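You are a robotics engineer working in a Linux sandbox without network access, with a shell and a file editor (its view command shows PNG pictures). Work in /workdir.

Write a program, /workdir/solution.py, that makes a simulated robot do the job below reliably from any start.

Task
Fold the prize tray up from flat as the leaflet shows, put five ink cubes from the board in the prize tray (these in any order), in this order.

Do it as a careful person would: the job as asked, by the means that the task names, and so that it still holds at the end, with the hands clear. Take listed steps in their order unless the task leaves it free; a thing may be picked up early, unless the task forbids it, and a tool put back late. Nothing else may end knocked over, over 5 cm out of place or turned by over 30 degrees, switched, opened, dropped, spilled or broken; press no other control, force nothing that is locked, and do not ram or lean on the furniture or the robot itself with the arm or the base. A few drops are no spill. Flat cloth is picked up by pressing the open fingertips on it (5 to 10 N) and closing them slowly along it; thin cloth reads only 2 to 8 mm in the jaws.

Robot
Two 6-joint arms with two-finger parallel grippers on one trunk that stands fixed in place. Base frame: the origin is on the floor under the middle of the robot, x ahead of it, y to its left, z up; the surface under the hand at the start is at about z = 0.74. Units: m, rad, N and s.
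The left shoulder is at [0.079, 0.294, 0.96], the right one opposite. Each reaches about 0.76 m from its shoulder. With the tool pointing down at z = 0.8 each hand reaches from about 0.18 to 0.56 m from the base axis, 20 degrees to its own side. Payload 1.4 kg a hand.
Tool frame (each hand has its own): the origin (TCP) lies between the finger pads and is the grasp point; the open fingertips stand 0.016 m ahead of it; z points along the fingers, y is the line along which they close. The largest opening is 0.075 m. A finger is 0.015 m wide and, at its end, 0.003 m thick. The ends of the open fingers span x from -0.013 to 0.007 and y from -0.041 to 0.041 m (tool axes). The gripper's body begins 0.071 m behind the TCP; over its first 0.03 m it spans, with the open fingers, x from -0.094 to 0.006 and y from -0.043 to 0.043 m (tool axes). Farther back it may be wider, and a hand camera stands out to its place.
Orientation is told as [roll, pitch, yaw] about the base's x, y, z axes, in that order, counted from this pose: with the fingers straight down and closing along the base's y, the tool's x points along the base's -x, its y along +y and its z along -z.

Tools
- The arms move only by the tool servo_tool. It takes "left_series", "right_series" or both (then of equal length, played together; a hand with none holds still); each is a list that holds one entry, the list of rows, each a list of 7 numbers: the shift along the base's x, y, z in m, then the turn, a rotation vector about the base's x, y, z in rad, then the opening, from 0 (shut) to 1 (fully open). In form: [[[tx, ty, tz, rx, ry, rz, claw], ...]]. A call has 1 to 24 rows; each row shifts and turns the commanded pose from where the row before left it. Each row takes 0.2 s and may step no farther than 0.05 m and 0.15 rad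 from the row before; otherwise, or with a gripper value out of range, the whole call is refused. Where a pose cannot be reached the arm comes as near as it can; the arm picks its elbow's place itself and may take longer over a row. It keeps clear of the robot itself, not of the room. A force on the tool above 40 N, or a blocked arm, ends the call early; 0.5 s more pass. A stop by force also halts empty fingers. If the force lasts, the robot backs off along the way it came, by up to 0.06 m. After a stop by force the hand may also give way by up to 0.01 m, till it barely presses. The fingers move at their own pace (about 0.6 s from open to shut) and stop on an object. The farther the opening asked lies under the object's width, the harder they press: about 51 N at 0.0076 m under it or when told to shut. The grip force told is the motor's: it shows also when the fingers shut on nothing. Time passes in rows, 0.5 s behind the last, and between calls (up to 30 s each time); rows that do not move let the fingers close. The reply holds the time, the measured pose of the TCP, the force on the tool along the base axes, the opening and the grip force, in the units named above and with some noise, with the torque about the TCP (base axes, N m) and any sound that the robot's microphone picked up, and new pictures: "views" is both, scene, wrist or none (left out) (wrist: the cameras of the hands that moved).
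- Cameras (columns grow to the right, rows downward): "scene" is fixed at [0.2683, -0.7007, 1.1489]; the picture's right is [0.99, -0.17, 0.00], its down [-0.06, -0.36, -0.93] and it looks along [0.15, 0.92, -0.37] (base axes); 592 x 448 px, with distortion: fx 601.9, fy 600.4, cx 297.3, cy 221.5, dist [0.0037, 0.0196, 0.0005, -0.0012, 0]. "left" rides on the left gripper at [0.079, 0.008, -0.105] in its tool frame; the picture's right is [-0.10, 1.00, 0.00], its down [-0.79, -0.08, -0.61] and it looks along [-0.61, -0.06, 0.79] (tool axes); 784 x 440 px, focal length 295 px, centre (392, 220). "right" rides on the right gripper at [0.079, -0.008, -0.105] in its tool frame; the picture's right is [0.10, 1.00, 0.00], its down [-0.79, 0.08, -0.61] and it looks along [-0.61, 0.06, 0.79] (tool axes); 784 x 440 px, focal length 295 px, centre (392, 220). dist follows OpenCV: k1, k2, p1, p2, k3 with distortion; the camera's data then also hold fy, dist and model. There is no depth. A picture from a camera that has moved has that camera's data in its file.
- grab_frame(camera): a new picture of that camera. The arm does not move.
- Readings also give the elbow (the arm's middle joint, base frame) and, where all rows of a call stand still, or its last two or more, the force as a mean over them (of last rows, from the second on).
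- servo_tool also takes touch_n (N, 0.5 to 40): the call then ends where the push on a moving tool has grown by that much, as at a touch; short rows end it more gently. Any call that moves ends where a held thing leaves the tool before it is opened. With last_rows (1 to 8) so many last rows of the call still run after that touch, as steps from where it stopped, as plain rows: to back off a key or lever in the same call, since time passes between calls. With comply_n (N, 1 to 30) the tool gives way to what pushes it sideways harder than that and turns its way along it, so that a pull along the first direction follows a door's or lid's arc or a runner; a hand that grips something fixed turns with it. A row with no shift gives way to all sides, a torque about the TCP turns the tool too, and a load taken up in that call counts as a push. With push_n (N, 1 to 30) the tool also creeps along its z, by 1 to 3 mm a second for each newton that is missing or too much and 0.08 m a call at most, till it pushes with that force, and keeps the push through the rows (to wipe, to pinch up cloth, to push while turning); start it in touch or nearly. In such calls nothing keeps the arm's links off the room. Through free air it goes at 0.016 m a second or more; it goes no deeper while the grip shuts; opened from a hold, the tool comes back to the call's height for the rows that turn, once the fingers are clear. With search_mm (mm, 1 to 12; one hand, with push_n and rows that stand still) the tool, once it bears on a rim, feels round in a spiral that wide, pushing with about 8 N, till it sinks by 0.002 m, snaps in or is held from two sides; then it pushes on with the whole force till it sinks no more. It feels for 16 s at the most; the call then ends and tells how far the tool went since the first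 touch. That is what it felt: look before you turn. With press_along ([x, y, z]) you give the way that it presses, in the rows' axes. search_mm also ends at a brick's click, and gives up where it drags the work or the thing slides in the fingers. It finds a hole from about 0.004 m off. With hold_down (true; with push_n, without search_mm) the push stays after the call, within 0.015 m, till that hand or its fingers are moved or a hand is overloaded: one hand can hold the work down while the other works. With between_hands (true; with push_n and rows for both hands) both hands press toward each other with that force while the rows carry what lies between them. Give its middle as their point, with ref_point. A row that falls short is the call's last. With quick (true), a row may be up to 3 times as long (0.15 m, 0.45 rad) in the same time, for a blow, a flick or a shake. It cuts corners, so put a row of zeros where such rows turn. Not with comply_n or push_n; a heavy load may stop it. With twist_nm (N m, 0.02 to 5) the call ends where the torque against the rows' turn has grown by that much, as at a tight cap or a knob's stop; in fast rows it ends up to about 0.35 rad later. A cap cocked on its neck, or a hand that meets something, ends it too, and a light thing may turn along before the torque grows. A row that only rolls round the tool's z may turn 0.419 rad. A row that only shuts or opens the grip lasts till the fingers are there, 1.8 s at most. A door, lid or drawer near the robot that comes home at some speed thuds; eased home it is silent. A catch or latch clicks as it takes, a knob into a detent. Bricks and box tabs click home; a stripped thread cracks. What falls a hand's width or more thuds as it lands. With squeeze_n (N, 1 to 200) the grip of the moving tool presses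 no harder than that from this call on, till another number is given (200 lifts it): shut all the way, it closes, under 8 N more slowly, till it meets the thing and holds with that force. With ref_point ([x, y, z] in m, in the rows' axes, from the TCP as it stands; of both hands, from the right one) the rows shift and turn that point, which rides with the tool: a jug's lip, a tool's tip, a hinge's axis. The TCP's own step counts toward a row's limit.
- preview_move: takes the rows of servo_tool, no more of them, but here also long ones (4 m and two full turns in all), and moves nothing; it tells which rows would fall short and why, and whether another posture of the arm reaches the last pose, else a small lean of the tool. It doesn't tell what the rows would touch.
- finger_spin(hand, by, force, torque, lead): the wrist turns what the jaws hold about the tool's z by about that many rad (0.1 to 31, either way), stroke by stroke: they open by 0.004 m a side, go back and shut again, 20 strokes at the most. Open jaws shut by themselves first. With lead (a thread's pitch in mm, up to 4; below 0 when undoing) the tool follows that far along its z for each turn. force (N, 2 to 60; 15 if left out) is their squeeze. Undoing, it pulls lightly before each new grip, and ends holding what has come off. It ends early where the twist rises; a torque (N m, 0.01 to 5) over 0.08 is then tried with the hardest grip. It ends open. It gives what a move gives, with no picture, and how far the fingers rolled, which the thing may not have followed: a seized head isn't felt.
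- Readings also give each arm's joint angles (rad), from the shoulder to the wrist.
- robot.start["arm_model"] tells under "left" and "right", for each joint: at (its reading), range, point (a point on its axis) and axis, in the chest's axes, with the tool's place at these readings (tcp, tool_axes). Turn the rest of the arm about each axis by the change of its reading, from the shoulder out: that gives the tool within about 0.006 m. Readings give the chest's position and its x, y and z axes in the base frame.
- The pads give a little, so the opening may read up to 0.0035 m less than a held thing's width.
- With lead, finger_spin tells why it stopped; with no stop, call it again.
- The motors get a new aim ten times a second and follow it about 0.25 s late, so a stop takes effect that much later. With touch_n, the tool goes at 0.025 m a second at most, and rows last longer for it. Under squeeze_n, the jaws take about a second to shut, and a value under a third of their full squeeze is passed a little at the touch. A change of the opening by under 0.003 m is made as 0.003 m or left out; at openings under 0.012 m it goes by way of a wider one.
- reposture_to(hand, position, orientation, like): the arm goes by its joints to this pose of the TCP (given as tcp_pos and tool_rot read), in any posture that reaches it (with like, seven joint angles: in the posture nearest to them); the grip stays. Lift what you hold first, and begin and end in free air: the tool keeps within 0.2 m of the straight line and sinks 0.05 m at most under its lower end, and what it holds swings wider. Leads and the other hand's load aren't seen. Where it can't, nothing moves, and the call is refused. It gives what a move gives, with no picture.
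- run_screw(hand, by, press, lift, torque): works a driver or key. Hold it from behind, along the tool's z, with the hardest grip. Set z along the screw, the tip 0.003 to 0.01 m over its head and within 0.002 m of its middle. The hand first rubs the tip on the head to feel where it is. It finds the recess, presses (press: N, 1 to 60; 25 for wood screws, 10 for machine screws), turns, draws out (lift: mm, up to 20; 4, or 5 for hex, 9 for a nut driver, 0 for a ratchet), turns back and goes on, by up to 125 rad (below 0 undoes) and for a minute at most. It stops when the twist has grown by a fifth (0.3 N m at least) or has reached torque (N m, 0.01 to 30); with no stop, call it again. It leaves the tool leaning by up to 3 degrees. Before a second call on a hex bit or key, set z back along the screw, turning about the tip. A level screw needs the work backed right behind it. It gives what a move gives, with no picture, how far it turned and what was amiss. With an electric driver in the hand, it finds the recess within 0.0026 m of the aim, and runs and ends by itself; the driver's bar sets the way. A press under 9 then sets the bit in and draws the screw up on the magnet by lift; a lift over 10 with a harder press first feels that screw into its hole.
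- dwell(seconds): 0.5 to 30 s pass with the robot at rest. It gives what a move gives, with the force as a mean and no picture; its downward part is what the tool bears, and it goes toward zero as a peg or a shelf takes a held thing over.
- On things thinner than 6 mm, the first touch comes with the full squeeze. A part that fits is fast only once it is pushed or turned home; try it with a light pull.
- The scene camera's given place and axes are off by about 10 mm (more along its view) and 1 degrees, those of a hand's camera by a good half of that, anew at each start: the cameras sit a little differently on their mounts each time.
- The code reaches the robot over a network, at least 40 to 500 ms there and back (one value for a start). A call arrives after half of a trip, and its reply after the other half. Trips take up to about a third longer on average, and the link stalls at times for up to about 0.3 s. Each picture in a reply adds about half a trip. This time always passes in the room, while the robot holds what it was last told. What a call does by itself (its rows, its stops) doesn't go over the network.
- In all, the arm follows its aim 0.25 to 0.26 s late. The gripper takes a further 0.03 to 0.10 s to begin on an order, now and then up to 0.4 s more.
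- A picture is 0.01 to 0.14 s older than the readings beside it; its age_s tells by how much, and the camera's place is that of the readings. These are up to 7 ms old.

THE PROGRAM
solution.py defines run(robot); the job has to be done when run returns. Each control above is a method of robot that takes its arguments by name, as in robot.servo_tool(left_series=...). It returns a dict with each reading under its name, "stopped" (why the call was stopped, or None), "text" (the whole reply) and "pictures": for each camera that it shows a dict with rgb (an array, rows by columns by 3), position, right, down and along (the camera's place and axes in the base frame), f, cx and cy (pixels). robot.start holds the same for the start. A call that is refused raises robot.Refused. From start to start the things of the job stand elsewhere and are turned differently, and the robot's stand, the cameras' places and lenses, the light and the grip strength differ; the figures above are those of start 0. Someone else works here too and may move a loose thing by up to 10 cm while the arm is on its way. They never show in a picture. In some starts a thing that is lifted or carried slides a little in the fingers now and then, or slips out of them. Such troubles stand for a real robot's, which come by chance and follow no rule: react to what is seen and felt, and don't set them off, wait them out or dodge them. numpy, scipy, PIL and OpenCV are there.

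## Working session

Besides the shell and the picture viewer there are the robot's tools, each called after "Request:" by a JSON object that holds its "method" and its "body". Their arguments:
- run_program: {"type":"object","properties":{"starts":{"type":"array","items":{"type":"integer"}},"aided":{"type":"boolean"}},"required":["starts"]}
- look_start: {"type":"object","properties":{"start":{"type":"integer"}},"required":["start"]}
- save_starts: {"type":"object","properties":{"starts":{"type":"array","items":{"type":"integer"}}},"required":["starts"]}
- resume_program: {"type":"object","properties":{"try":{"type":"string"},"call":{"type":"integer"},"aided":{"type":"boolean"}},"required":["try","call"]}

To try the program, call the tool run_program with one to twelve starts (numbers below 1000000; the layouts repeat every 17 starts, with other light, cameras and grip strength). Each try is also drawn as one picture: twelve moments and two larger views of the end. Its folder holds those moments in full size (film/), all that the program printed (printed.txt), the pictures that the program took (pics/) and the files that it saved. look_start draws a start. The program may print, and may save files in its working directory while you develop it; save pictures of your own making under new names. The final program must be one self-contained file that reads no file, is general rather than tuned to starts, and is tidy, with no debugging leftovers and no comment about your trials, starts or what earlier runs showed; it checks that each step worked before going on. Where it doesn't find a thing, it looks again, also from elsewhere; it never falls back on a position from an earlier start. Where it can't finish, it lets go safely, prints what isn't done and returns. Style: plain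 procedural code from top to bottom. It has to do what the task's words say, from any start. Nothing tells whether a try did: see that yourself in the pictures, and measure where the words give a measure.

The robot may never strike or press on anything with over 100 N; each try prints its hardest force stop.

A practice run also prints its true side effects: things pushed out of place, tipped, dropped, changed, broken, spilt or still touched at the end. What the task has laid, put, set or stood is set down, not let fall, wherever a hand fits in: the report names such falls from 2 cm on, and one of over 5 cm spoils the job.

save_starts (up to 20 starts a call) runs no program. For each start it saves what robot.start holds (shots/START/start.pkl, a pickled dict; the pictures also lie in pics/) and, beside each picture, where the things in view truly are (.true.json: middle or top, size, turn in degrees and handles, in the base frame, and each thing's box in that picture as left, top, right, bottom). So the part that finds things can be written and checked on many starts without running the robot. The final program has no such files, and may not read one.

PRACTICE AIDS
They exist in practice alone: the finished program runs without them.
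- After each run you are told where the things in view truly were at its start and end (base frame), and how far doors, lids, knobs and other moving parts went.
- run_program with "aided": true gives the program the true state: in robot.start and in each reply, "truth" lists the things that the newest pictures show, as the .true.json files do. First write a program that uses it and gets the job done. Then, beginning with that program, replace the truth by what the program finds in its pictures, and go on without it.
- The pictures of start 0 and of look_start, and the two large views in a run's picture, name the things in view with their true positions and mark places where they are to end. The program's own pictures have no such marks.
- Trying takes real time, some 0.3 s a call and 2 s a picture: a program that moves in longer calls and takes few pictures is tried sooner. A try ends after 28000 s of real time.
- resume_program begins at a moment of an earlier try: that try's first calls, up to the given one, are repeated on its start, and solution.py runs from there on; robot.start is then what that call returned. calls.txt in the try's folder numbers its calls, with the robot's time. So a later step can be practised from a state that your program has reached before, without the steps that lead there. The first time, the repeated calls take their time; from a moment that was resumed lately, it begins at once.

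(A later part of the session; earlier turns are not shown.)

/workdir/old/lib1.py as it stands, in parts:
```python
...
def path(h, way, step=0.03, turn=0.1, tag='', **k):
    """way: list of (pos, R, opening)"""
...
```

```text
truly, parts that move: prize tray left front ear turns from 90 (shut) to 0 (open) degrees: 0 at the start, -4.5 to 151.9 on the way, 89.6 at the end; prize tray front wall turns from 90 (shut) to 0 (open) degrees: 0 at the start, 0 to 139.6 on the way, 89.4 at the end; prize tray left outer wall turns from 90 (shut) to 0 (open) degrees: 0 at the start, -0.3 to 90.4 on the way, 89.4 at the end; prize tray left wall top turns from 90 (shut) to 0 (open) degrees: 0 at the start, -1.1 to 104.1 on the way, 92 at the end; prize tray left inner wall turns from 90 (shut) to 0 (open) degrees: 0 at the start, -0.8 to 107.4 on the way, 87.1 at the end; prize tray right front ear turns from 90 (shut) to 0 (open) degrees: 0 at the start, -4.5 to 147.3 on the way, 89.5 at the end; prize tray left back ear turns from 90 (shut) to 0 (open) degrees: 0 at the start, -19.4 to 146 on the way, 89.6 at the end; prize tray back wall turns from 90 (shut) to 0 (open) degrees: -0 at the start, -0 to 145.9 on the way, 90.6 at the end
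The tray is folded and latched, and the five ink cubes are in it.

start 156: the program ran to its end; ended at 1803 s after 753 calls; force stops 4, the hardest at 40 N; side effects: none; picture: runs/083_start156/film.png
truly, at the start (base frame, m): prize tray middle [0.371, 0.154, 0.741], turned 85.0 degrees; ink cube middle [0.402, -0.154, 0.76], turned 73.0 degrees; prize tray inside top [0.367, 0.154, 0.742], turned 85.0 degrees; ink cube middle [0.308, -0.213, 0.76], turned 74.0 degrees; ink cube middle [0.324, -0.137, 0.76], turned 80.0 degrees; ink cube middle [0.238, -0.158, 0.76], turned 82.0 degrees; ink cube middle [0.386, -0.23, 0.76], turned 81.0 degrees; board middle [0.316, -0.175, 0.745], turned 78.0 degrees; prize tray left back ear middle [0.276, 0.041, 0.741], turned to 0.0 degrees (shut 90.0, open 0.0); prize tray back wall middle [0.286, 0.162, 0.741], turned to 0.0 degrees (shut 90.0, open 0.0); prize tray left outer wall middle [0.36, 0.036, 0.741], turned to 0.0 degrees (shut 90.0, open 0.0); prize tray left wall top middle [0.358, 0.012, 0.741], turned to 0.0 degrees (shut 90.0, open 0.0); prize tray left inner wall middle [0.356, -0.012, 0.741], turned to 0.0 degrees (shut 90.0, open 0.0); prize tray left front ear middle [0.443, 0.026, 0.741], turned to 0.0 degrees (shut 90.0, open 0.0); prize tray front wall middle [0.456, 0.146, 0.741], turned to 0.0 degrees (shut 90.0, open 0.0); leaflet middle [0.6, -0.089, 0.873], turned -101.0 degrees
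truly, at the end (base frame, m): prize tray middle [0.37, 0.146, 0.741], turned -88.0 degrees; ink cube middle [0.39, 0.194, 0.752], turned 93.0 degrees; prize tray inside top [0.374, 0.146, 0.742], turned -88.0 degrees; ink cube middle [0.339, 0.193, 0.752], turned 92.0 degrees; ink cube middle [0.392, 0.149, 0.752], turned -178.0 degrees; ink cube middle [0.347, 0.146, 0.752], turned 93.0 degrees; ink cube middle [0.394, 0.101, 0.752], turned 2.0 degrees; leaf-stamped t-shirt middle [0.398, -0.406, 0.77], its own corners (two of the hem, then the upper outer ends) [[0.417, -0.358, 0.742], [0.412, -0.423, 0.741], [0.415, -0.49, 0.741], [0.359, -0.344, 0.741]], the middle of its top edge [0.387, -0.459, 0.767], 21% lying open; prize tray left wall top middle [0.367, 0.24, 0.785], turned to 86.6 degrees (shut 90.0, open 0.0); prize tray left front ear middle [0.331, 0.238, 0.762], turned to 89.5 degrees (shut 90.0, open 0.0); prize tray left outer wall middle [0.367, 0.242, 0.763], turned to 89.4 degrees (shut 90.0, open 0.0); prize tray left inner wall middle [0.367, 0.237, 0.764], turned to 92.4 degrees (shut 90.0, open 0.0); board middle [0.316, -0.175, 0.745], turned 78.0 degrees; prize tray front wall middle [0.306, 0.144, 0.763], turned to 89.4 degrees (shut 90.0, open 0.0); prize tray back wall middle [0.433, 0.148, 0.763], turned to 89.5 degrees (shut 90.0, open 0.0); folded yellow t-shirt middle [0.35, -0.715, 0.771], turned -89.0 degrees
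truly, parts that move: prize tray left back ear turns from 90 (shut) to 0 (open) degrees: 0 at the start, -8.2 to 149.2 on the way, 89.6 at the end; prize tray back wall turns from 90 (shut) to 0 (open) degrees: 0 at the start, 0 to 141.3 on the way, 89.5 at the end; prize tray left outer wall turns from 90 (shut) to 0 (open) degrees: 0 at the start, -0.3 to 90.5 on the way, 89.4 at the end; prize tray left wall top turns from 90 (shut) to 0 (open) degrees: 0 at the start, -0.2 to 88.3 on the way, 86.6 at the end; prize tray left inner wall turns from 90 (shut) to 0 (open) degrees: 0 at the start, 0 to 113.9 on the way, 92.4 at the end; prize tray left front ear turns from 90 (shut) to 0 (open) degrees: 0 at the start, -28.1 to 154 on the way, 89.5 at the end; prize tray front wall turns from 90 (shut) to 0 (open) degrees: 0 at the start, 0 to 150 on the way, 89.4 at the end; prize tray right outer wall turns from 90 (shut) to 0 (open) degrees: 0 at the start, -0.2 to 90.7 on the way, 89.4 at the end
The tray is folded and latched, and the five ink cubes are in it.
```

```bash
cd /workdir && python3 - <<'EOF'
import glob,cv2,numpy as np,os
ims=[]
for s in (136,137,138,139,141,143,144,146,147,149,152,156):
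    fs=sorted(glob.glob(f'runs/083_start{s}/pics/*_[lr]*.png'),key=lambda f:int(os.path.basename(f).split('_')[0]))
    im=cv2.imread(fs[-1])[0:330,130:654]; cv2.putText(im,str(s),(5,28),0,1,(0,0,255),2); ims.append(im)
cv2.imwrite('v/a.png',np.vstack([np.hstack(ims[i:i+3]) for i in range(0,12,3)]))
EOF
sed -n '/^def is_latched/,/^def /p' final.py | head -40; grep -n "latched" final.py
```

```text
1200:    """Stroke by stroke: ears in, inner wall and top creased, end wall up, inner wall over and latched."""
1250:        raise ValueError('an end wall has not latched')
1604:        print('The tray is folded and latched, and the five ink cubes are in it.')
```

View /workdir/v/a.png

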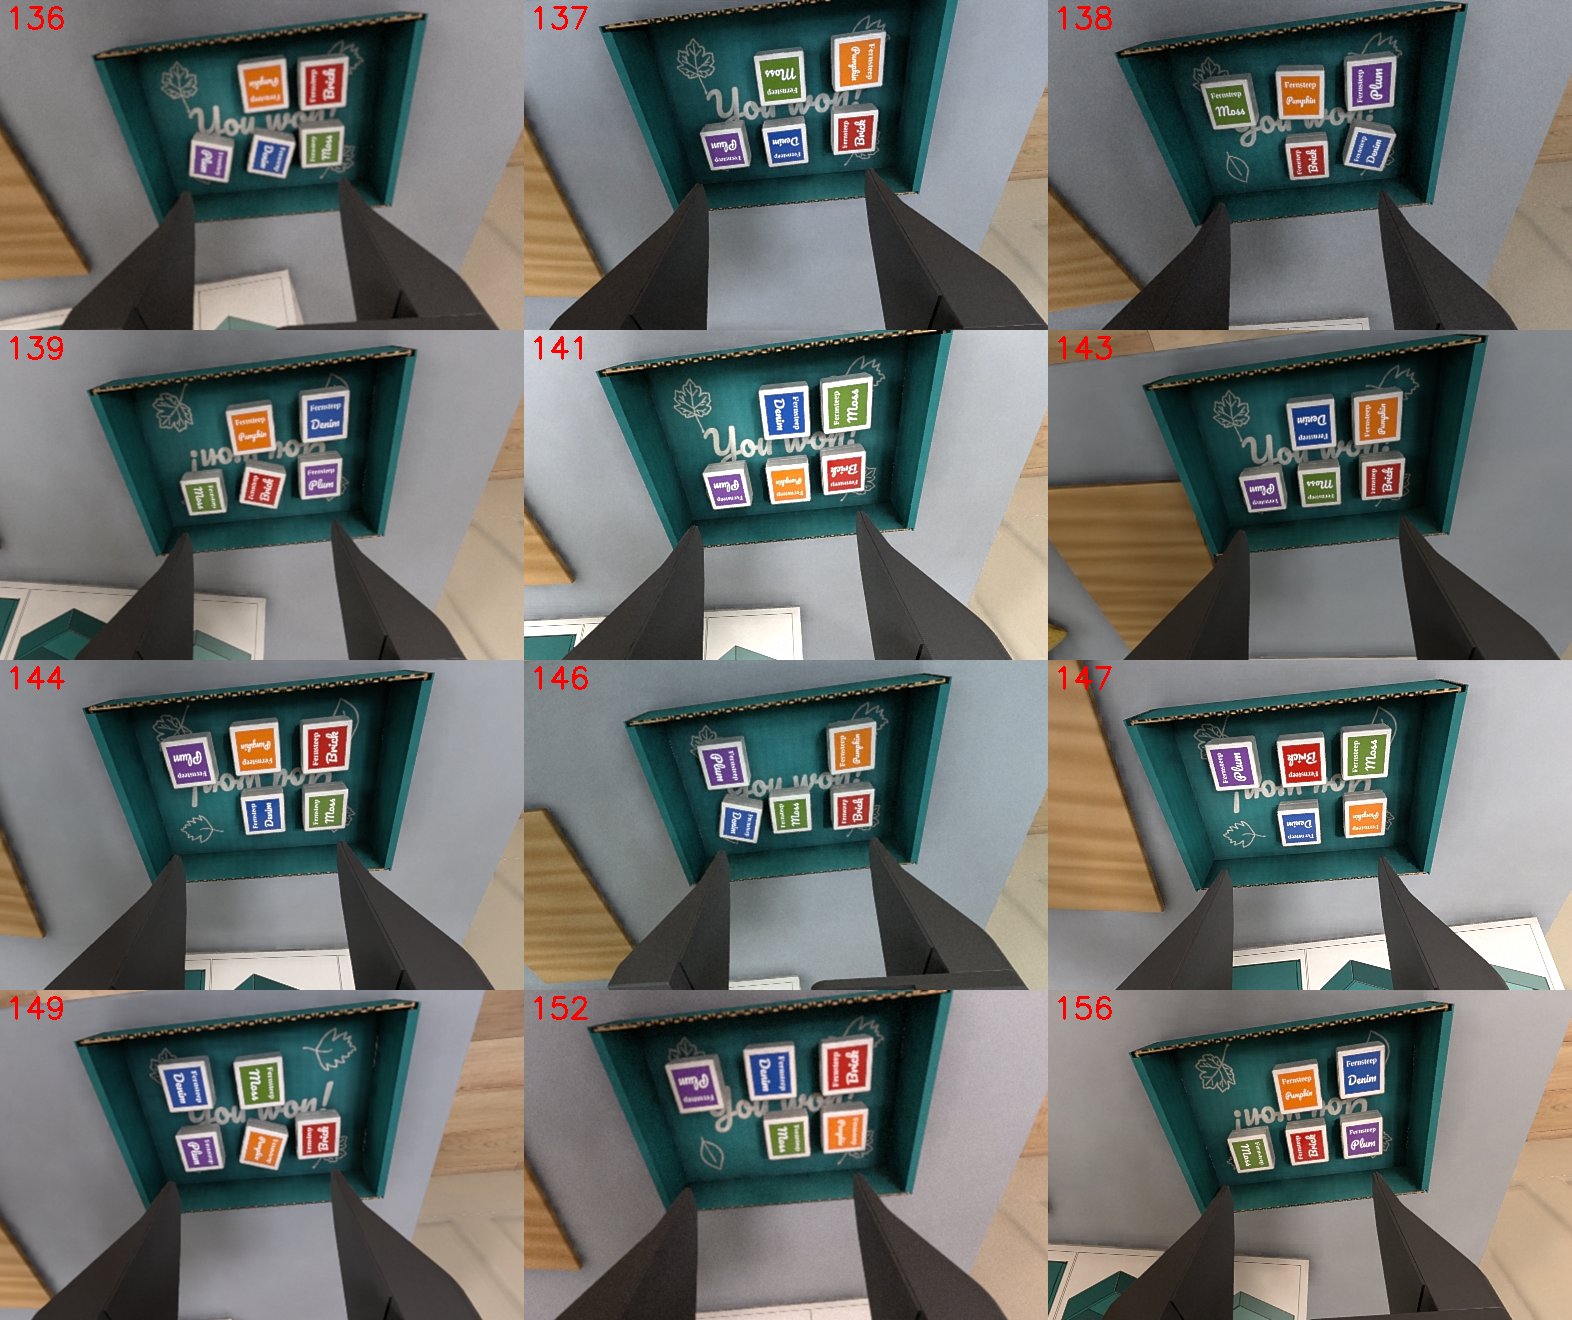

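```bash
cd /workdir && cmp solution.py final_083.py && echo same; grep -n -E "open\(|pickle|imwrite|truth|DEV|say\(|keep\(|import |tag=" solution.py; echo ---; grep -n "#" solution.py | grep -v -- "-----" | cut -c1-170; echo ---; grep -n "print(" solution.py | grep -v "_print("
```

```text
same
7:import collections
8:import itertools
10:import cv2
11:import numpy as np
12:from scipy.spatial.transform import Rotation
---
16:PATIENCE = 4000  # seconds, after which the folding is given up
18:# The blank.
28:# The ink cubes.
31:# The hands, in their tool frames.
112:# What the readings miss: joint offsets, shift and tilt of the arm's foot, shift of the tool, sag under gravity.
127:    hand['limits'][2, 0] = 0.4  # keep the elbow bent
447:    votes = np.select([teal > 0.16, teal > -0.13], [1, -1], 0)  # wood tells nothing: the board may lie on the card
654:    if tray['filling'] and not found:  # the cubes hide much of the print: go by the rim, or by a faint match close by
816:    tray['setbacks'][grip] += 1  # until it has worked
839:        turn = (90 - heading(end * tray['T'][:, 1]) + 240) % 360 - 240  # a half turn swings that end past the robot's side
840:        goal, gain = best_place(tray, end if abs(turn) < 120 else -end)  # it slides before it turns
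849:# One finger pins the card to the table while the other bends a flap. A 'pinch' holds the pinned spot,
850:# the direction 'out' from there to the other finger, and the tool's upright axes.
852:# Ways to catch the edge of a flap that lies flat, tried in turn: twist, press, steps of (roll, squeeze).
966:        if peak > 150:  # rolling back presses the wall farther down
1115:            return False  # the inner wall rests on the ears
1255:# A cube is a frame on the table: 'c' is the middle of its top face.
1438:    def look():  # what seems to stand higher than a cube on the board is a patch of wood in the glare
---
1578:                print('The %s hand has trouble getting clear: %s.' % (hand['name'], trouble))
1589:            print('Trying again, as %s.' % trouble)
1604:        print('The tray is folded and latched, and the five ink cubes are in it.')
1606:        print('%s: %s.' % (undone, trouble))
```

Request:
{"method": "run_program", "body": {"starts": [157,159,162,165,167,168]}}

```text
start 157: the program ran to its end; ended at 1749 s after 772 calls; force stops 7, the hardest at 41 N; side effects: none; picture: runs/084_start157/film.png
truly, at the start (base frame, m): prize tray middle [0.336, 0.088, 0.741], turned -87.0 degrees; ink cube middle [0.404, -0.165, 0.76], turned -91.0 degrees; prize tray inside top [0.34, 0.088, 0.742], turned -87.0 degrees; ink cube middle [0.486, -0.2, 0.76], turned -83.0 degrees; ink cube middle [0.324, -0.169, 0.76], turned -84.0 degrees; ink cube middle [0.328, -0.247, 0.76], turned -92.0 degrees; ink cube middle [0.408, -0.243, 0.76], turned -85.0 degrees; prize tray front wall middle [0.25, 0.083, 0.741], turned to 0.0 degrees (shut 90.0, open 0.0); prize tray right front ear middle [0.259, -0.038, 0.741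], turned to 0.0 degrees (shut 90.0, open 0.0); prize tray right outer wall middle [0.343, -0.03, 0.741], turned to 0.0 degrees (shut 90.0, open 0.0); prize tray right wall top middle [0.344, -0.054, 0.741], turned to 0.0 degrees (shut 90.0, open 0.0); board middle [0.406, -0.204, 0.745], turned -87.0 degrees; prize tray right inner wall middle [0.345, -0.078, 0.741], turned to 0.0 degrees (shut 90.0, open 0.0); prize tray back wall middle [0.421, 0.093, 0.741], turned to 0.0 degrees (shut 90.0, open 0.0); prize tray right back ear middle [0.427, -0.028, 0.741], turned to 0.0 degrees (shut 90.0, open 0.0); prize tray left front ear middle [0.245, 0.204, 0.741], turned to 0.0 degrees (shut 90.0, open 0.0)
truly, at the end (base frame, m): prize tray middle [0.378, 0.098, 0.741], turned 90.0 degrees; ink cube middle [0.404, 0.147, 0.752], turned -109.0 degrees; prize tray inside top [0.374, 0.098, 0.742], turned 90.0 degrees; ink cube middle [0.359, 0.144, 0.752], turned -90.0 degrees; ink cube middle [0.406, 0.095, 0.752], turned -89.0 degrees; ink cube middle [0.356, 0.096, 0.752], turned -90.0 degrees; ink cube middle [0.405, 0.05, 0.752], turned 180.0 degrees; leaf-stamped t-shirt middle [0.448, -0.456, 0.77], its own corners (two of the hem, then the upper outer ends) [[0.467, -0.408, 0.742], [0.462, -0.473, 0.741], [0.465, -0.54, 0.741], [0.409, -0.394, 0.741]], the middle of its top edge [0.437, -0.509, 0.767], 21% lying open; prize tray right wall top middle [0.378, 0.192, 0.785], turned to 88.4 degrees (shut 90.0, open 0.0); prize tray right back ear middle [0.342, 0.192, 0.762], turned to 89.6 degrees (shut 90.0, open 0.0); prize tray right outer wall middle [0.378, 0.194, 0.763], turned to 89.4 degrees (shut 90.0, open 0.0); prize tray right inner wall middle [0.378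, 0.189, 0.764], turned to 91.7 degrees (shut 90.0, open 0.0); board middle [0.406, -0.204, 0.745], turned -87.0 degrees; prize tray back wall middle [0.314, 0.098, 0.763], turned to 89.4 degrees (shut 90.0, open 0.0); prize tray front wall middle [0.441, 0.098, 0.763], turned to 90.6 degrees (shut 90.0, open 0.0); folded yellow t-shirt middle [0.4, -0.765, 0.771], turned -89.0 degrees
truly, parts that move: prize tray front wall turns from 90 (shut) to 0 (open) degrees: 0 at the start, 0 to 141.5 on the way, 90.6 at the end; prize tray right front ear turns from 90 (shut) to 0 (open) degrees: 0 at the start, -8.5 to 146.7 on the way, 89.6 at the end; prize tray right outer wall turns from 90 (shut) to 0 (open) degrees: 0 at the start, -0.3 to 90.6 on the way, 89.4 at the end; prize tray right wall top turns from 90 (shut) to 0 (open) degrees: 0 at the start, -3.2 to 119.9 on the way, 88.4 at the end; prize tray right inner wall turns from 90 (shut) to 0 (open) degrees: 0 at the start, -0.1 to 123.7 on the way, 91.7 at the end; prize tray back wall turns from 90 (shut) to 0 (open) degrees: 0 at the start, 0 to 142.8 on the way, 89.4 at the end; prize tray right back ear turns from 90 (shut) to 0 (open) degrees: 0 at the start, -11.9 to 160.4 on the way, 89.6 at the end; prize tray left front ear turns from 90 (shut) to 0 (open) degrees: 0 at the start, -8.5 to 149.7 on the way, 89.6 at the end
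The tray is folded and latched, and the five ink cubes are in it.

start 159: the program ran to its end; ended at 1371 s after 617 calls; force stops 2, the hardest at 40 N; side effects: none; picture: runs/084_start159/film.png
truly, at the start (base frame, m): prize tray middle [0.453, 0.238, 0.741], turned -83.0 degrees; ink cube middle [0.393, -0.052, 0.76], turned -89.0 degrees; prize tray inside top [0.457, 0.239, 0.742], turned -83.0 degrees; ink cube middle [0.474, -0.014, 0.76], turned -87.0 degrees; ink cube middle [0.313, -0.05, 0.76], turned -96.0 degrees; ink cube middle [0.394, 0.026, 0.76], turned -95.0 degrees; ink cube middle [0.314, 0.028, 0.76], turned -88.0 degrees; folded yellow t-shirt middle [0.4, -0.565, 0.771], turned -89.0 degrees; folded yellow t-shirt middle [0.41, -0.56, 0.75], turned -91.0 degrees; prize tray front wall middle [0.368, 0.228, 0.741], turned to 0.0 degrees (shut 90.0, open 0.0); prize tray right front ear middle [0.384, 0.108, 0.741], turned to 0.0 degrees (shut 90.0, open 0.0); leaf-stamped t-shirt middle [0.448, -0.256, 0.77], its own corners (two of the hem, then the upper outer ends) [[0.467, -0.208, 0.742], [0.462, -0.273, 0.741], [0.465, -0.34, 0.741], [0.409, -0.194, 0.741]], the middle of its top edge [0.437, -0.309, 0.767], 21% lying open; prize tray left front ear middle [0.355, 0.348, 0.741], turned to 0.0 degrees (shut 90.0, open 0.0); prize tray right outer wall middle [0.467, 0.121, 0.741], turned to -0.0 degrees (shut 90.0, open 0.0); prize tray right wall top middle [0.47, 0.097, 0.741], turned to -0.0 degrees (shut 90.0, open 0.0); board middle [0.394, -0.013, 0.745], turned -91.0 degrees
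truly, at the end (base frame, m): prize tray middle [0.395, 0.269, 0.741], turned 92.0 degrees; ink cube middle [0.416, 0.315, 0.752], turned -178.0 degrees; prize tray inside top [0.391, 0.269, 0.742], turned 92.0 degrees; ink cube middle [0.366, 0.314, 0.752], turned -179.0 degrees; ink cube middle [0.419, 0.268, 0.752], turned -179.0 degrees; ink cube middle [0.373, 0.266, 0.752], turned -179.0 degrees; ink cube middle [0.417, 0.219, 0.752], turned -177.0 degrees; prize tray right wall top middle [0.393, 0.363, 0.785], turned to 87.8 degrees (shut 90.0, open 0.0); prize tray right back ear middle [0.356, 0.362, 0.762], turned to 89.6 degrees (shut 90.0, open 0.0); prize tray right outer wall middle [0.392, 0.365, 0.763], turned to 89.4 degrees (shut 90.0, open 0.0); prize tray right inner wall middle [0.393, 0.361, 0.764], turned to 92.3 degrees (shut 90.0, open 0.0); prize tray back wall middle [0.331, 0.268, 0.763], turned to 89.4 degrees (shut 90.0, open 0.0); folded yellow t-shirt middle [0.4, -0.565, 0.771], turned -89.0 degrees; leaf-stamped t-shirt middle [0.448, -0.256, 0.77], its own corners (two of the hem, then the upper outer ends) [[0.467, -0.208, 0.742], [0.462, -0.273, 0.741], [0.465, -0.34, 0.741], [0.409, -0.194, 0.741]], the middle of its top edge [0.437, -0.309, 0.767], 21% lying open; folded yellow t-shirt middle [0.41, -0.56, 0.75], turned -91.0 degrees; prize tray front wall middle [0.458, 0.271, 0.763], turned to 90.6 degrees (shut 90.0, open 0.0)
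truly, parts that move: prize tray front wall turns from 90 (shut) to 0 (open) degrees: 0 at the start, 0 to 140.6 on the way, 90.6 at the end; prize tray right front ear turns from 90 (shut) to 0 (open) degrees: 0 at the start, -6.7 to 147.8 on the way, 89.6 at the end; prize tray left front ear turns from 90 (shut) to 0 (open) degrees: 0 at the start, -6.7 to 148.4 on the way, 89.6 at the end; prize tray right outer wall turns from 90 (shut) to 0 (open) degrees: -0 at the start, -0.3 to 90 on the way, 89.4 at the end; prize tray right wall top turns from 90 (shut) to 0 (open) degrees: -0 at the start, -0.2 to 104.9 on the way, 87.8 at the end; prize tray back wall turns from 90 (shut) to 0 (open) degrees: 0 at the start, 0 to 146.1 on the way, 89.4 at the end; prize tray left outer wall turns from 90 (shut) to 0 (open) degrees: 0 at the start, -0.3 to 92.2 on the way, 89.4 at the end; prize tray right back ear turns from 90 (shut) to 0 (open) degrees: 0 at the start, -19.8 to 159 on the way, 89.6 at the end
The tray is folded and latched, and the five ink cubes are in it.

start 162: the program ran to its end; ended at 1565 s after 680 calls; force stops 1, the hardest at 40 N; side effects: none; picture: runs/084_start162/film.png
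truly, at the start (base frame, m): prize tray middle [0.386, 0.108, 0.741], turned -119.0 degrees; ink cube middle [0.306, -0.131, 0.76], turned 102.0 degrees; prize tray inside top [0.39, 0.106, 0.742], turned -119.0 degrees; ink cube middle [0.38, -0.082, 0.76], turned 100.0 degrees; ink cube middle [0.39, -0.159, 0.76], turned 94.0 degrees; ink cube middle [0.47, -0.148, 0.76], turned 101.0 degrees; ink cube middle [0.459, -0.071, 0.76], turned 93.0 degrees; prize tray front wall middle [0.312, 0.15, 0.741], turned to 0.0 degrees (shut 90.0, open 0.0); board middle [0.385, -0.12, 0.745], turned 98.0 degrees; prize tray right front ear middle [0.253, 0.044, 0.741], turned to 0.0 degrees (shut 90.0, open 0.0); prize tray right inner wall middle [0.305, -0.037, 0.741], turned to 0.0 degrees (shut 90.0, open 0.0); prize tray right outer wall middle [0.328, 0.005, 0.741], turned to 0.0 degrees (shut 90.0, open 0.0); prize tray right wall top middle [0.316, -0.016, 0.741], turned to 0.0 degrees (shut 90.0, open 0.0); prize tray right back ear middle [0.4, -0.039, 0.741], turned to -0.0 degrees (shut 90.0, open 0.0); prize tray left front ear middle [0.372, 0.255, 0.741], turned to 0.0 degrees (shut 90.0, open 0.0); prize tray left outer wall middle [0.444, 0.211, 0.741], turned to 0.0 degrees (shut 90.0, open 0.0)
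truly, at the end (base frame, m): prize tray middle [0.392, 0.174, 0.741], turned 90.0 degrees; ink cube middle [0.41, 0.221, 0.752], turned 0.0 degrees; prize tray inside top [0.388, 0.174, 0.742], turned 90.0 degrees; ink cube middle [0.366, 0.22, 0.752], turned 90.0 degrees; ink cube middle [0.412, 0.174, 0.752], turned 90.0 degrees; ink cube middle [0.367, 0.177, 0.752], turned 90.0 degrees; ink cube middle [0.415, 0.128, 0.752], turned 162.0 degrees; prize tray right wall top middle [0.391, 0.267, 0.785], turned to 87.2 degrees (shut 90.0, open 0.0); leaf-stamped t-shirt middle [0.448, -0.356, 0.77], its own corners (two of the hem, then the upper outer ends) [[0.467, -0.308, 0.742], [0.462, -0.373, 0.741], [0.465, -0.44, 0.741], [0.409, -0.294, 0.741]], the middle of its top edge [0.437, -0.409, 0.767], 21% lying open; prize tray right back ear middle [0.355, 0.267, 0.762], turned to 89.6 degrees (shut 90.0, open 0.0); prize tray right outer wall middle [0.391, 0.27, 0.763], turned to 89.4 degrees (shut 90.0, open 0.0); prize tray right inner wall middle [0.391, 0.265, 0.764], turned to 93.0 degrees (shut 90.0, open 0.0); prize tray back wall middle [0.328, 0.173, 0.763], turned to 89.4 degrees (shut 90.0, open 0.0); prize tray front wall middle [0.455, 0.174, 0.763], turned to 90.6 degrees (shut 90.0, open 0.0); folded yellow t-shirt middle [0.4, -0.665, 0.771], turned -89.0 degrees; folded yellow t-shirt middle [0.41, -0.661, 0.75], turned -91.0 degrees
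truly, parts that move: prize tray front wall turns from 90 (shut) to 0 (open) degrees: 0 at the start, 0 to 139.9 on the way, 90.6 at the end; prize tray right front ear turns from 90 (shut) to 0 (open) degrees: 0 at the start, -5.2 to 147.4 on the way, 89.6 at the end; prize tray right inner wall turns from 90 (shut) to 0 (open) degrees: 0 at the start, -0.4 to 106.4 on the way, 93 at the end; prize tray right outer wall turns from 90 (shut) to 0 (open) degrees: 0 at the start, -0.2 to 90.5 on the way, 89.4 at the end; prize tray right wall top turns from 90 (shut) to 0 (open) degrees: 0 at the start, -0.4 to 117.6 on the way, 87.2 at the end; prize tray right back ear turns from 90 (shut) to 0 (open) degrees: -0 at the start, -17.6 to 160.7 on the way, 89.6 at the end; prize tray left front ear turns from 90 (shut) to 0 (open) degrees: 0 at the start, -5.2 to 153.1 on the way, 89.6 at the end; prize tray left outer wall turns from 90 (shut) to 0 (open) degrees: 0 at the start, -2.2 to 90.4 on the way, 89.4 at the end
The tray is folded and latched, and the five ink cubes are in it.

start 165: the program ran to its end; ended at 1248 s after 568 calls; force stops 1, the hardest at 40 N; side effects: none; picture: runs/084_start165/film.png
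truly, at the start (base frame, m): prize tray middle [0.402, 0.265, 0.741], turned -87.0 degrees; ink cube middle [0.511, -0.068, 0.76], turned -93.0 degrees; prize tray inside top [0.406, 0.265, 0.742], turned -87.0 degrees; ink cube middle [0.436, -0.02, 0.76], turned -101.0 degrees; ink cube middle [0.347, -0.089, 0.76], turned -102.0 degrees; ink cube middle [0.427, -0.098, 0.76], turned -95.0 degrees; ink cube middle [0.356, -0.011, 0.76], turned -94.0 degrees; prize tray right front ear middle [0.325, 0.139, 0.741], turned to 0.0 degrees (shut 90.0, open 0.0); prize tray front wall middle [0.317, 0.26, 0.741], turned to 0.0 degrees (shut 90.0, open 0.0); prize tray right outer wall middle [0.409, 0.147, 0.741], turned to 0.0 degrees (shut 90.0, open 0.0); prize tray right wall top middle [0.41, 0.123, 0.741], turned to 0.0 degrees (shut 90.0, open 0.0); leaf-stamped t-shirt middle [0.498, -0.306, 0.77], its own corners (two of the hem, then the upper outer ends) [[0.517, -0.258, 0.742], [0.512, -0.323, 0.741], [0.515, -0.39, 0.741], [0.459, -0.244, 0.741]], the middle of its top edge [0.487, -0.359, 0.767], 21% lying open; folded yellow t-shirt middle [0.45, -0.615, 0.771], turned -89.0 degrees; prize tray right inner wall middle [0.411, 0.099, 0.741], turned to 0.0 degrees (shut 90.0, open 0.0); folded yellow t-shirt middle [0.46, -0.611, 0.75], turned -91.0 degrees; prize tray left front ear middle [0.311, 0.381, 0.741], turned to 0.0 degrees (shut 90.0, open 0.0)
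truly, at the end (base frame, m): prize tray middle [0.409, 0.244, 0.741], turned 90.0 degrees; ink cube middle [0.432, 0.289, 0.752], turned -178.0 degrees; prize tray inside top [0.405, 0.244, 0.742], turned 90.0 degrees; ink cube middle [0.379, 0.289, 0.752], turned -89.0 degrees; ink cube middle [0.429, 0.242, 0.752], turned -90.0 degrees; ink cube middle [0.381, 0.242, 0.752], turned 179.0 degrees; ink cube middle [0.432, 0.195, 0.752], turned -179.0 degrees; prize tray right wall top middle [0.409, 0.337, 0.785], turned to 87.5 degrees (shut 90.0, open 0.0); prize tray right back ear middle [0.373, 0.337, 0.762], turned to 89.6 degrees (shut 90.0, open 0.0); prize tray right outer wall middle [0.409, 0.34, 0.763], turned to 89.4 degrees (shut 90.0, open 0.0); prize tray right inner wall middle [0.409, 0.335, 0.764], turned to 92.6 degrees (shut 90.0, open 0.0); prize tray back wall middle [0.346, 0.243, 0.763], turned to 89.3 degrees (shut 90.0, open 0.0); leaf-stamped t-shirt middle [0.498, -0.306, 0.77], its own corners (two of the hem, then the upper outer ends) [[0.517, -0.258, 0.742], [0.512, -0.323, 0.741], [0.515, -0.39, 0.741], [0.459, -0.244, 0.741]], the middle of its top edge [0.487, -0.359, 0.767], 21% lying open; prize tray front wall middle [0.473, 0.244, 0.763], turned to 90.1 degrees (shut 90.0, open 0.0); prize tray left wall top middle [0.41, 0.15, 0.785], turned to 86.4 degrees (shut 90.0, open 0.0); folded yellow t-shirt middle [0.45, -0.615, 0.771], turned -89.0 degrees
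truly, parts that move: prize tray right front ear turns from 90 (shut) to 0 (open) degrees: 0 at the start, -2.6 to 146 on the way, 89.6 at the end; prize tray front wall turns from 90 (shut) to 0 (open) degrees: 0 at the start, 0 to 138.3 on the way, 90.1 at the end; prize tray right outer wall turns from 90 (shut) to 0 (open) degrees: 0 at the start, -0.3 to 90.3 on the way, 89.4 at the end; prize tray right wall top turns from 90 (shut) to 0 (open) degrees: 0 at the start, -1.4 to 114.5 on the way, 87.5 at the end; prize tray right inner wall turns from 90 (shut) to 0 (open) degrees: 0 at the start, -0.1 to 102.6 on the way, 92.6 at the end; prize tray left front ear turns from 90 (shut) to 0 (open) degrees: 0 at the start, -2.6 to 153.5 on the way, 89.6 at the end; prize tray back wall turns from 90 (shut) to 0 (open) degrees: 0 at the start, 0 to 142.8 on the way, 89.3 at the end; prize tray right back ear turns from 90 (shut) to 0 (open) degrees: 0 at the start, -11.2 to 152.4 on the way, 89.6 at the end
The tray is folded and latched, and the five ink cubes are in it.

start 167: the program ran to its end; ended at 1425 s after 634 calls; force stops 0; side effects: none; picture: runs/084_start167/film.png
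truly, at the start (base frame, m): prize tray middle [0.51, 0.075, 0.741], turned -82.0 degrees; ink cube middle [0.506, -0.315, 0.76], turned 86.0 degrees; prize tray inside top [0.513, 0.075, 0.742], turned -82.0 degrees; ink cube middle [0.586, -0.315, 0.76], turned 93.0 degrees; ink cube middle [0.506, -0.237, 0.76], turned 92.0 degrees; ink cube middle [0.586, -0.237, 0.76], turned 85.0 degrees; ink cube middle [0.426, -0.276, 0.76], turned 94.0 degrees; prize tray front wall middle [0.425, 0.063, 0.741], turned to 0.0 degrees (shut 90.0, open 0.0); board middle [0.506, -0.276, 0.745], turned 90.0 degrees; prize tray right front ear middle [0.443, -0.057, 0.741], turned to 0.0 degrees (shut 90.0, open 0.0); prize tray left front ear middle [0.409, 0.183, 0.741], turned to 0.0 degrees (shut 90.0, open 0.0); leaf-stamped t-shirt middle [0.548, -0.456, 0.77], its own corners (two of the hem, then the upper outer ends) [[0.567, -0.408, 0.742], [0.562, -0.473, 0.741], [0.565, -0.54, 0.741], [0.509, -0.394, 0.741]], the middle of its top edge [0.537, -0.509, 0.766], 21% lying open; prize tray right outer wall middle [0.526, -0.042, 0.741], turned to 0.0 degrees (shut 90.0, open 0.0); prize tray left outer wall middle [0.493, 0.192, 0.741], turned to 0.0 degrees (shut 90.0, open 0.0); prize tray right wall top middle [0.529, -0.066, 0.741], turned to 0.0 degrees (shut 90.0, open 0.0); prize tray left wall top middle [0.49, 0.216, 0.741], turned to 0.0 degrees (shut 90.0, open 0.0)
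truly, at the end (base frame, m): prize tray middle [0.39, 0.087, 0.741], turned 90.0 degrees; ink cube middle [0.367, 0.134, 0.752], turned 86.0 degrees; prize tray inside top [0.386, 0.087, 0.742], turned 90.0 degrees; ink cube middle [0.413, 0.135, 0.752], turned 179.0 degrees; ink cube middle [0.367, 0.085, 0.752], turned 88.0 degrees; ink cube middle [0.414, 0.084, 0.752], turned 90.0 degrees; ink cube middle [0.366, 0.039, 0.752], turned 91.0 degrees; prize tray right wall top middle [0.39, 0.181, 0.785], turned to 87.7 degrees (shut 90.0, open 0.0); prize tray right back ear middle [0.354, 0.181, 0.762], turned to 89.5 degrees (shut 90.0, open 0.0); prize tray right outer wall middle [0.39, 0.183, 0.763], turned to 89.4 degrees (shut 90.0, open 0.0); prize tray right inner wall middle [0.39, 0.178, 0.764], turned to 91.3 degrees (shut 90.0, open 0.0); leaf-stamped t-shirt middle [0.548, -0.456, 0.77], its own corners (two of the hem, then the upper outer ends) [[0.567, -0.408, 0.742], [0.562, -0.473, 0.741], [0.565, -0.54, 0.741], [0.509, -0.394, 0.741]], the middle of its top edge [0.537, -0.509, 0.766], 21% lying open; board middle [0.506, -0.276, 0.745], turned 90.0 degrees; prize tray back wall middle [0.326, 0.087, 0.763], turned to 89.4 degrees (shut 90.0, open 0.0); prize tray front wall middle [0.453, 0.086, 0.763], turned to 90.6 degrees (shut 90.0, open 0.0); prize tray left wall top middle [0.389, -0.007, 0.785], turned to 87.4 degrees (shut 90.0, open 0.0)
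truly, parts that move: prize tray front wall turns from 90 (shut) to 0 (open) degrees: 0 at the start, 0 to 139 on the way, 90.6 at the end; prize tray right front ear turns from 90 (shut) to 0 (open) degrees: 0 at the start, -3.5 to 149.5 on the way, 89.6 at the end; prize tray left front ear turns from 90 (shut) to 0 (open) degrees: 0 at the start, -3.5 to 152.5 on the way, 89.6 at the end; prize tray right outer wall turns from 90 (shut) to 0 (open) degrees: 0 at the start, -0.3 to 90.4 on the way, 89.4 at the end; prize tray left outer wall turns from 90 (shut) to 0 (open) degrees: 0 at the start, -0.3 to 90.7 on the way, 89.4 at the end; prize tray right wall top turns from 90 (shut) to 0 (open) degrees: 0 at the start, -1 to 105.5 on the way, 87.7 at the end; prize tray left wall top turns from 90 (shut) to 0 (open) degrees: 0 at the start, -0.1 to 89.2 on the way, 87.4 at the end; prize tray left inner wall turns from 90 (shut) to 0 (open) degrees: 0 at the start, 0 to 108 on the way, 91.6 at the end
The tray is folded and latched, and the five ink cubes are in it.

start 168: the program ran to its end; ended at 1330 s after 599 calls; force stops 2, the hardest at 40 N; side effects: none; picture: runs/084_start168/film.png
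truly, at the start (base frame, m): prize tray middle [0.394, 0.043, 0.741], turned -112.0 degrees; ink cube middle [0.418, -0.206, 0.76], turned 106.0 degrees; prize tray inside top [0.398, 0.042, 0.742], turned -112.0 degrees; ink cube middle [0.35, -0.263, 0.76], turned 108.0 degrees; ink cube middle [0.495, -0.186, 0.76], turned 99.0 degrees; ink cube middle [0.515, -0.261, 0.76], turned 107.0 degrees; ink cube middle [0.437, -0.281, 0.76], turned 100.0 degrees; prize tray right front ear middle [0.271, -0.037, 0.741], turned to 0.0 degrees (shut 90.0, open 0.0); prize tray front wall middle [0.315, 0.076, 0.741], turned to 0.0 degrees (shut 90.0, open 0.0); prize tray right outer wall middle [0.35, -0.066, 0.741], turned to 0.0 degrees (shut 90.0, open 0.0); prize tray right wall top middle [0.341, -0.088, 0.741], turned to 0.0 degrees (shut 90.0, open 0.0); prize tray right inner wall middle [0.332, -0.111, 0.741], turned to 0.0 degrees (shut 90.0, open 0.0); prize tray right back ear middle [0.427, -0.101, 0.741], turned to 0.0 degrees (shut 90.0, open 0.0); prize tray left front ear middle [0.362, 0.187, 0.741], turned to 0.0 degrees (shut 90.0, open 0.0); prize tray back wall middle [0.474, 0.011, 0.741], turned to 0.0 degrees (shut 90.0, open 0.0); board middle [0.428, -0.244, 0.745], turned 104.0 degrees
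truly, at the end (base frame, m): prize tray middle [0.381, 0.101, 0.741], turned 90.0 degrees; ink cube middle [0.404, 0.152, 0.752], turned 163.0 degrees; prize tray inside top [0.377, 0.101, 0.742], turned 90.0 degrees; ink cube middle [0.357, 0.143, 0.752], turned 92.0 degrees; ink cube middle [0.405, 0.099, 0.752], turned 90.0 degrees; ink cube middle [0.356, 0.096, 0.752], turned 91.0 degrees; ink cube middle [0.406, 0.052, 0.752], turned 90.0 degrees; prize tray right wall top middle [0.38, 0.194, 0.785], turned to 88.3 degrees (shut 90.0, open 0.0); leaf-stamped t-shirt middle [0.498, -0.456, 0.77], its own corners (two of the hem, then the upper outer ends) [[0.517, -0.408, 0.742], [0.512, -0.473, 0.741], [0.515, -0.54, 0.741], [0.459, -0.394, 0.741]], the middle of its top edge [0.487, -0.509, 0.767], 21% lying open; prize tray right back ear middle [0.344, 0.194, 0.762], turned to 89.6 degrees (shut 90.0, open 0.0); board middle [0.428, -0.244, 0.745], turned 104.0 degrees; prize tray right outer wall middle [0.38, 0.197, 0.763], turned to 89.4 degrees (shut 90.0, open 0.0); prize tray right inner wall middle [0.38, 0.192, 0.764], turned to 91.7 degrees (shut 90.0, open 0.0); prize tray back wall middle [0.317, 0.1, 0.763], turned to 89.4 degrees (shut 90.0, open 0.0); prize tray front wall middle [0.444, 0.101, 0.763], turned to 90.6 degrees (shut 90.0, open 0.0); prize tray left wall top middle [0.381, 0.007, 0.785], turned to 94.2 degrees (shut 90.0, open 0.0)
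truly, parts that move: prize tray right front ear turns from 90 (shut) to 0 (open) degrees: 0 at the start, -7.4 to 148.6 on the way, 89.6 at the end; prize tray front wall turns from 90 (shut) to 0 (open) degrees: 0 at the start, 0 to 141 on the way, 90.6 at the end; prize tray right outer wall turns from 90 (shut) to 0 (open) degrees: 0 at the start, -0.2 to 90.5 on the way, 89.4 at the end; prize tray right wall top turns from 90 (shut) to 0 (open) degrees: 0 at the start, -0.9 to 110.1 on the way, 88.3 at the end; prize tray right inner wall turns from 90 (shut) to 0 (open) degrees: 0 at the start, -0.6 to 108.6 on the way, 91.7 at the end; prize tray right back ear turns from 90 (shut) to 0 (open) degrees: 0 at the start, -16.7 to 157.3 on the way, 89.6 at the end; prize tray left front ear turns from 90 (shut) to 0 (open) degrees: 0 at the start, -7.4 to 152.3 on the way, 89.6 at the end; prize tray back wall turns from 90 (shut) to 0 (open) degrees: 0 at the start, 0 to 145.1 on the way, 89.4 at the end
The tray is folded and latched, and the five ink cubes are in it.
```

```bash
cd /workdir && cmp solution.py runs/084_start168/solution.py && cmp solution.py runs/083_start136/solution.py && echo "solution.py is the tested file"; python3 - <<'EOF'
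import glob,cv2,numpy as np,os
ims=[]
for s in (157,159,162,165,167,168):
    fs=sorted(glob.glob(f'runs/084_start{s}/pics/*_[lr]*.png'),key=lambda f:int(os.path.basename(f).split('_')[0]))
    im=cv2.imread(fs[-1])[0:330,130:654]; cv2.putText(im,str(s),(5,28),0,1,(0,0,255),2); ims.append(im)
cv2.imwrite('v/a.png',np.vstack([np.hstack(ims[i:i+3]) for i in range(0,6,3)]))
EOF
```

```text
solution.py is the tested file
```

View /workdir/v/a.png

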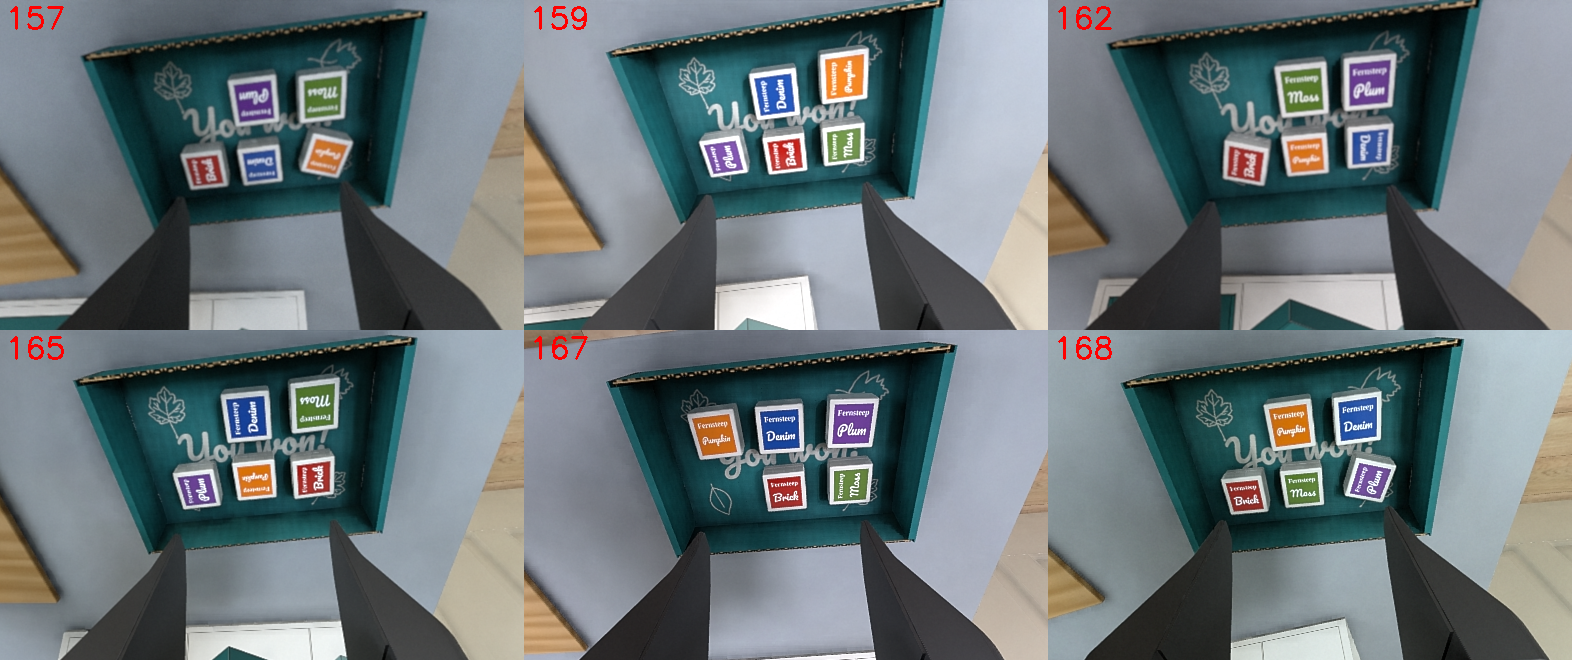

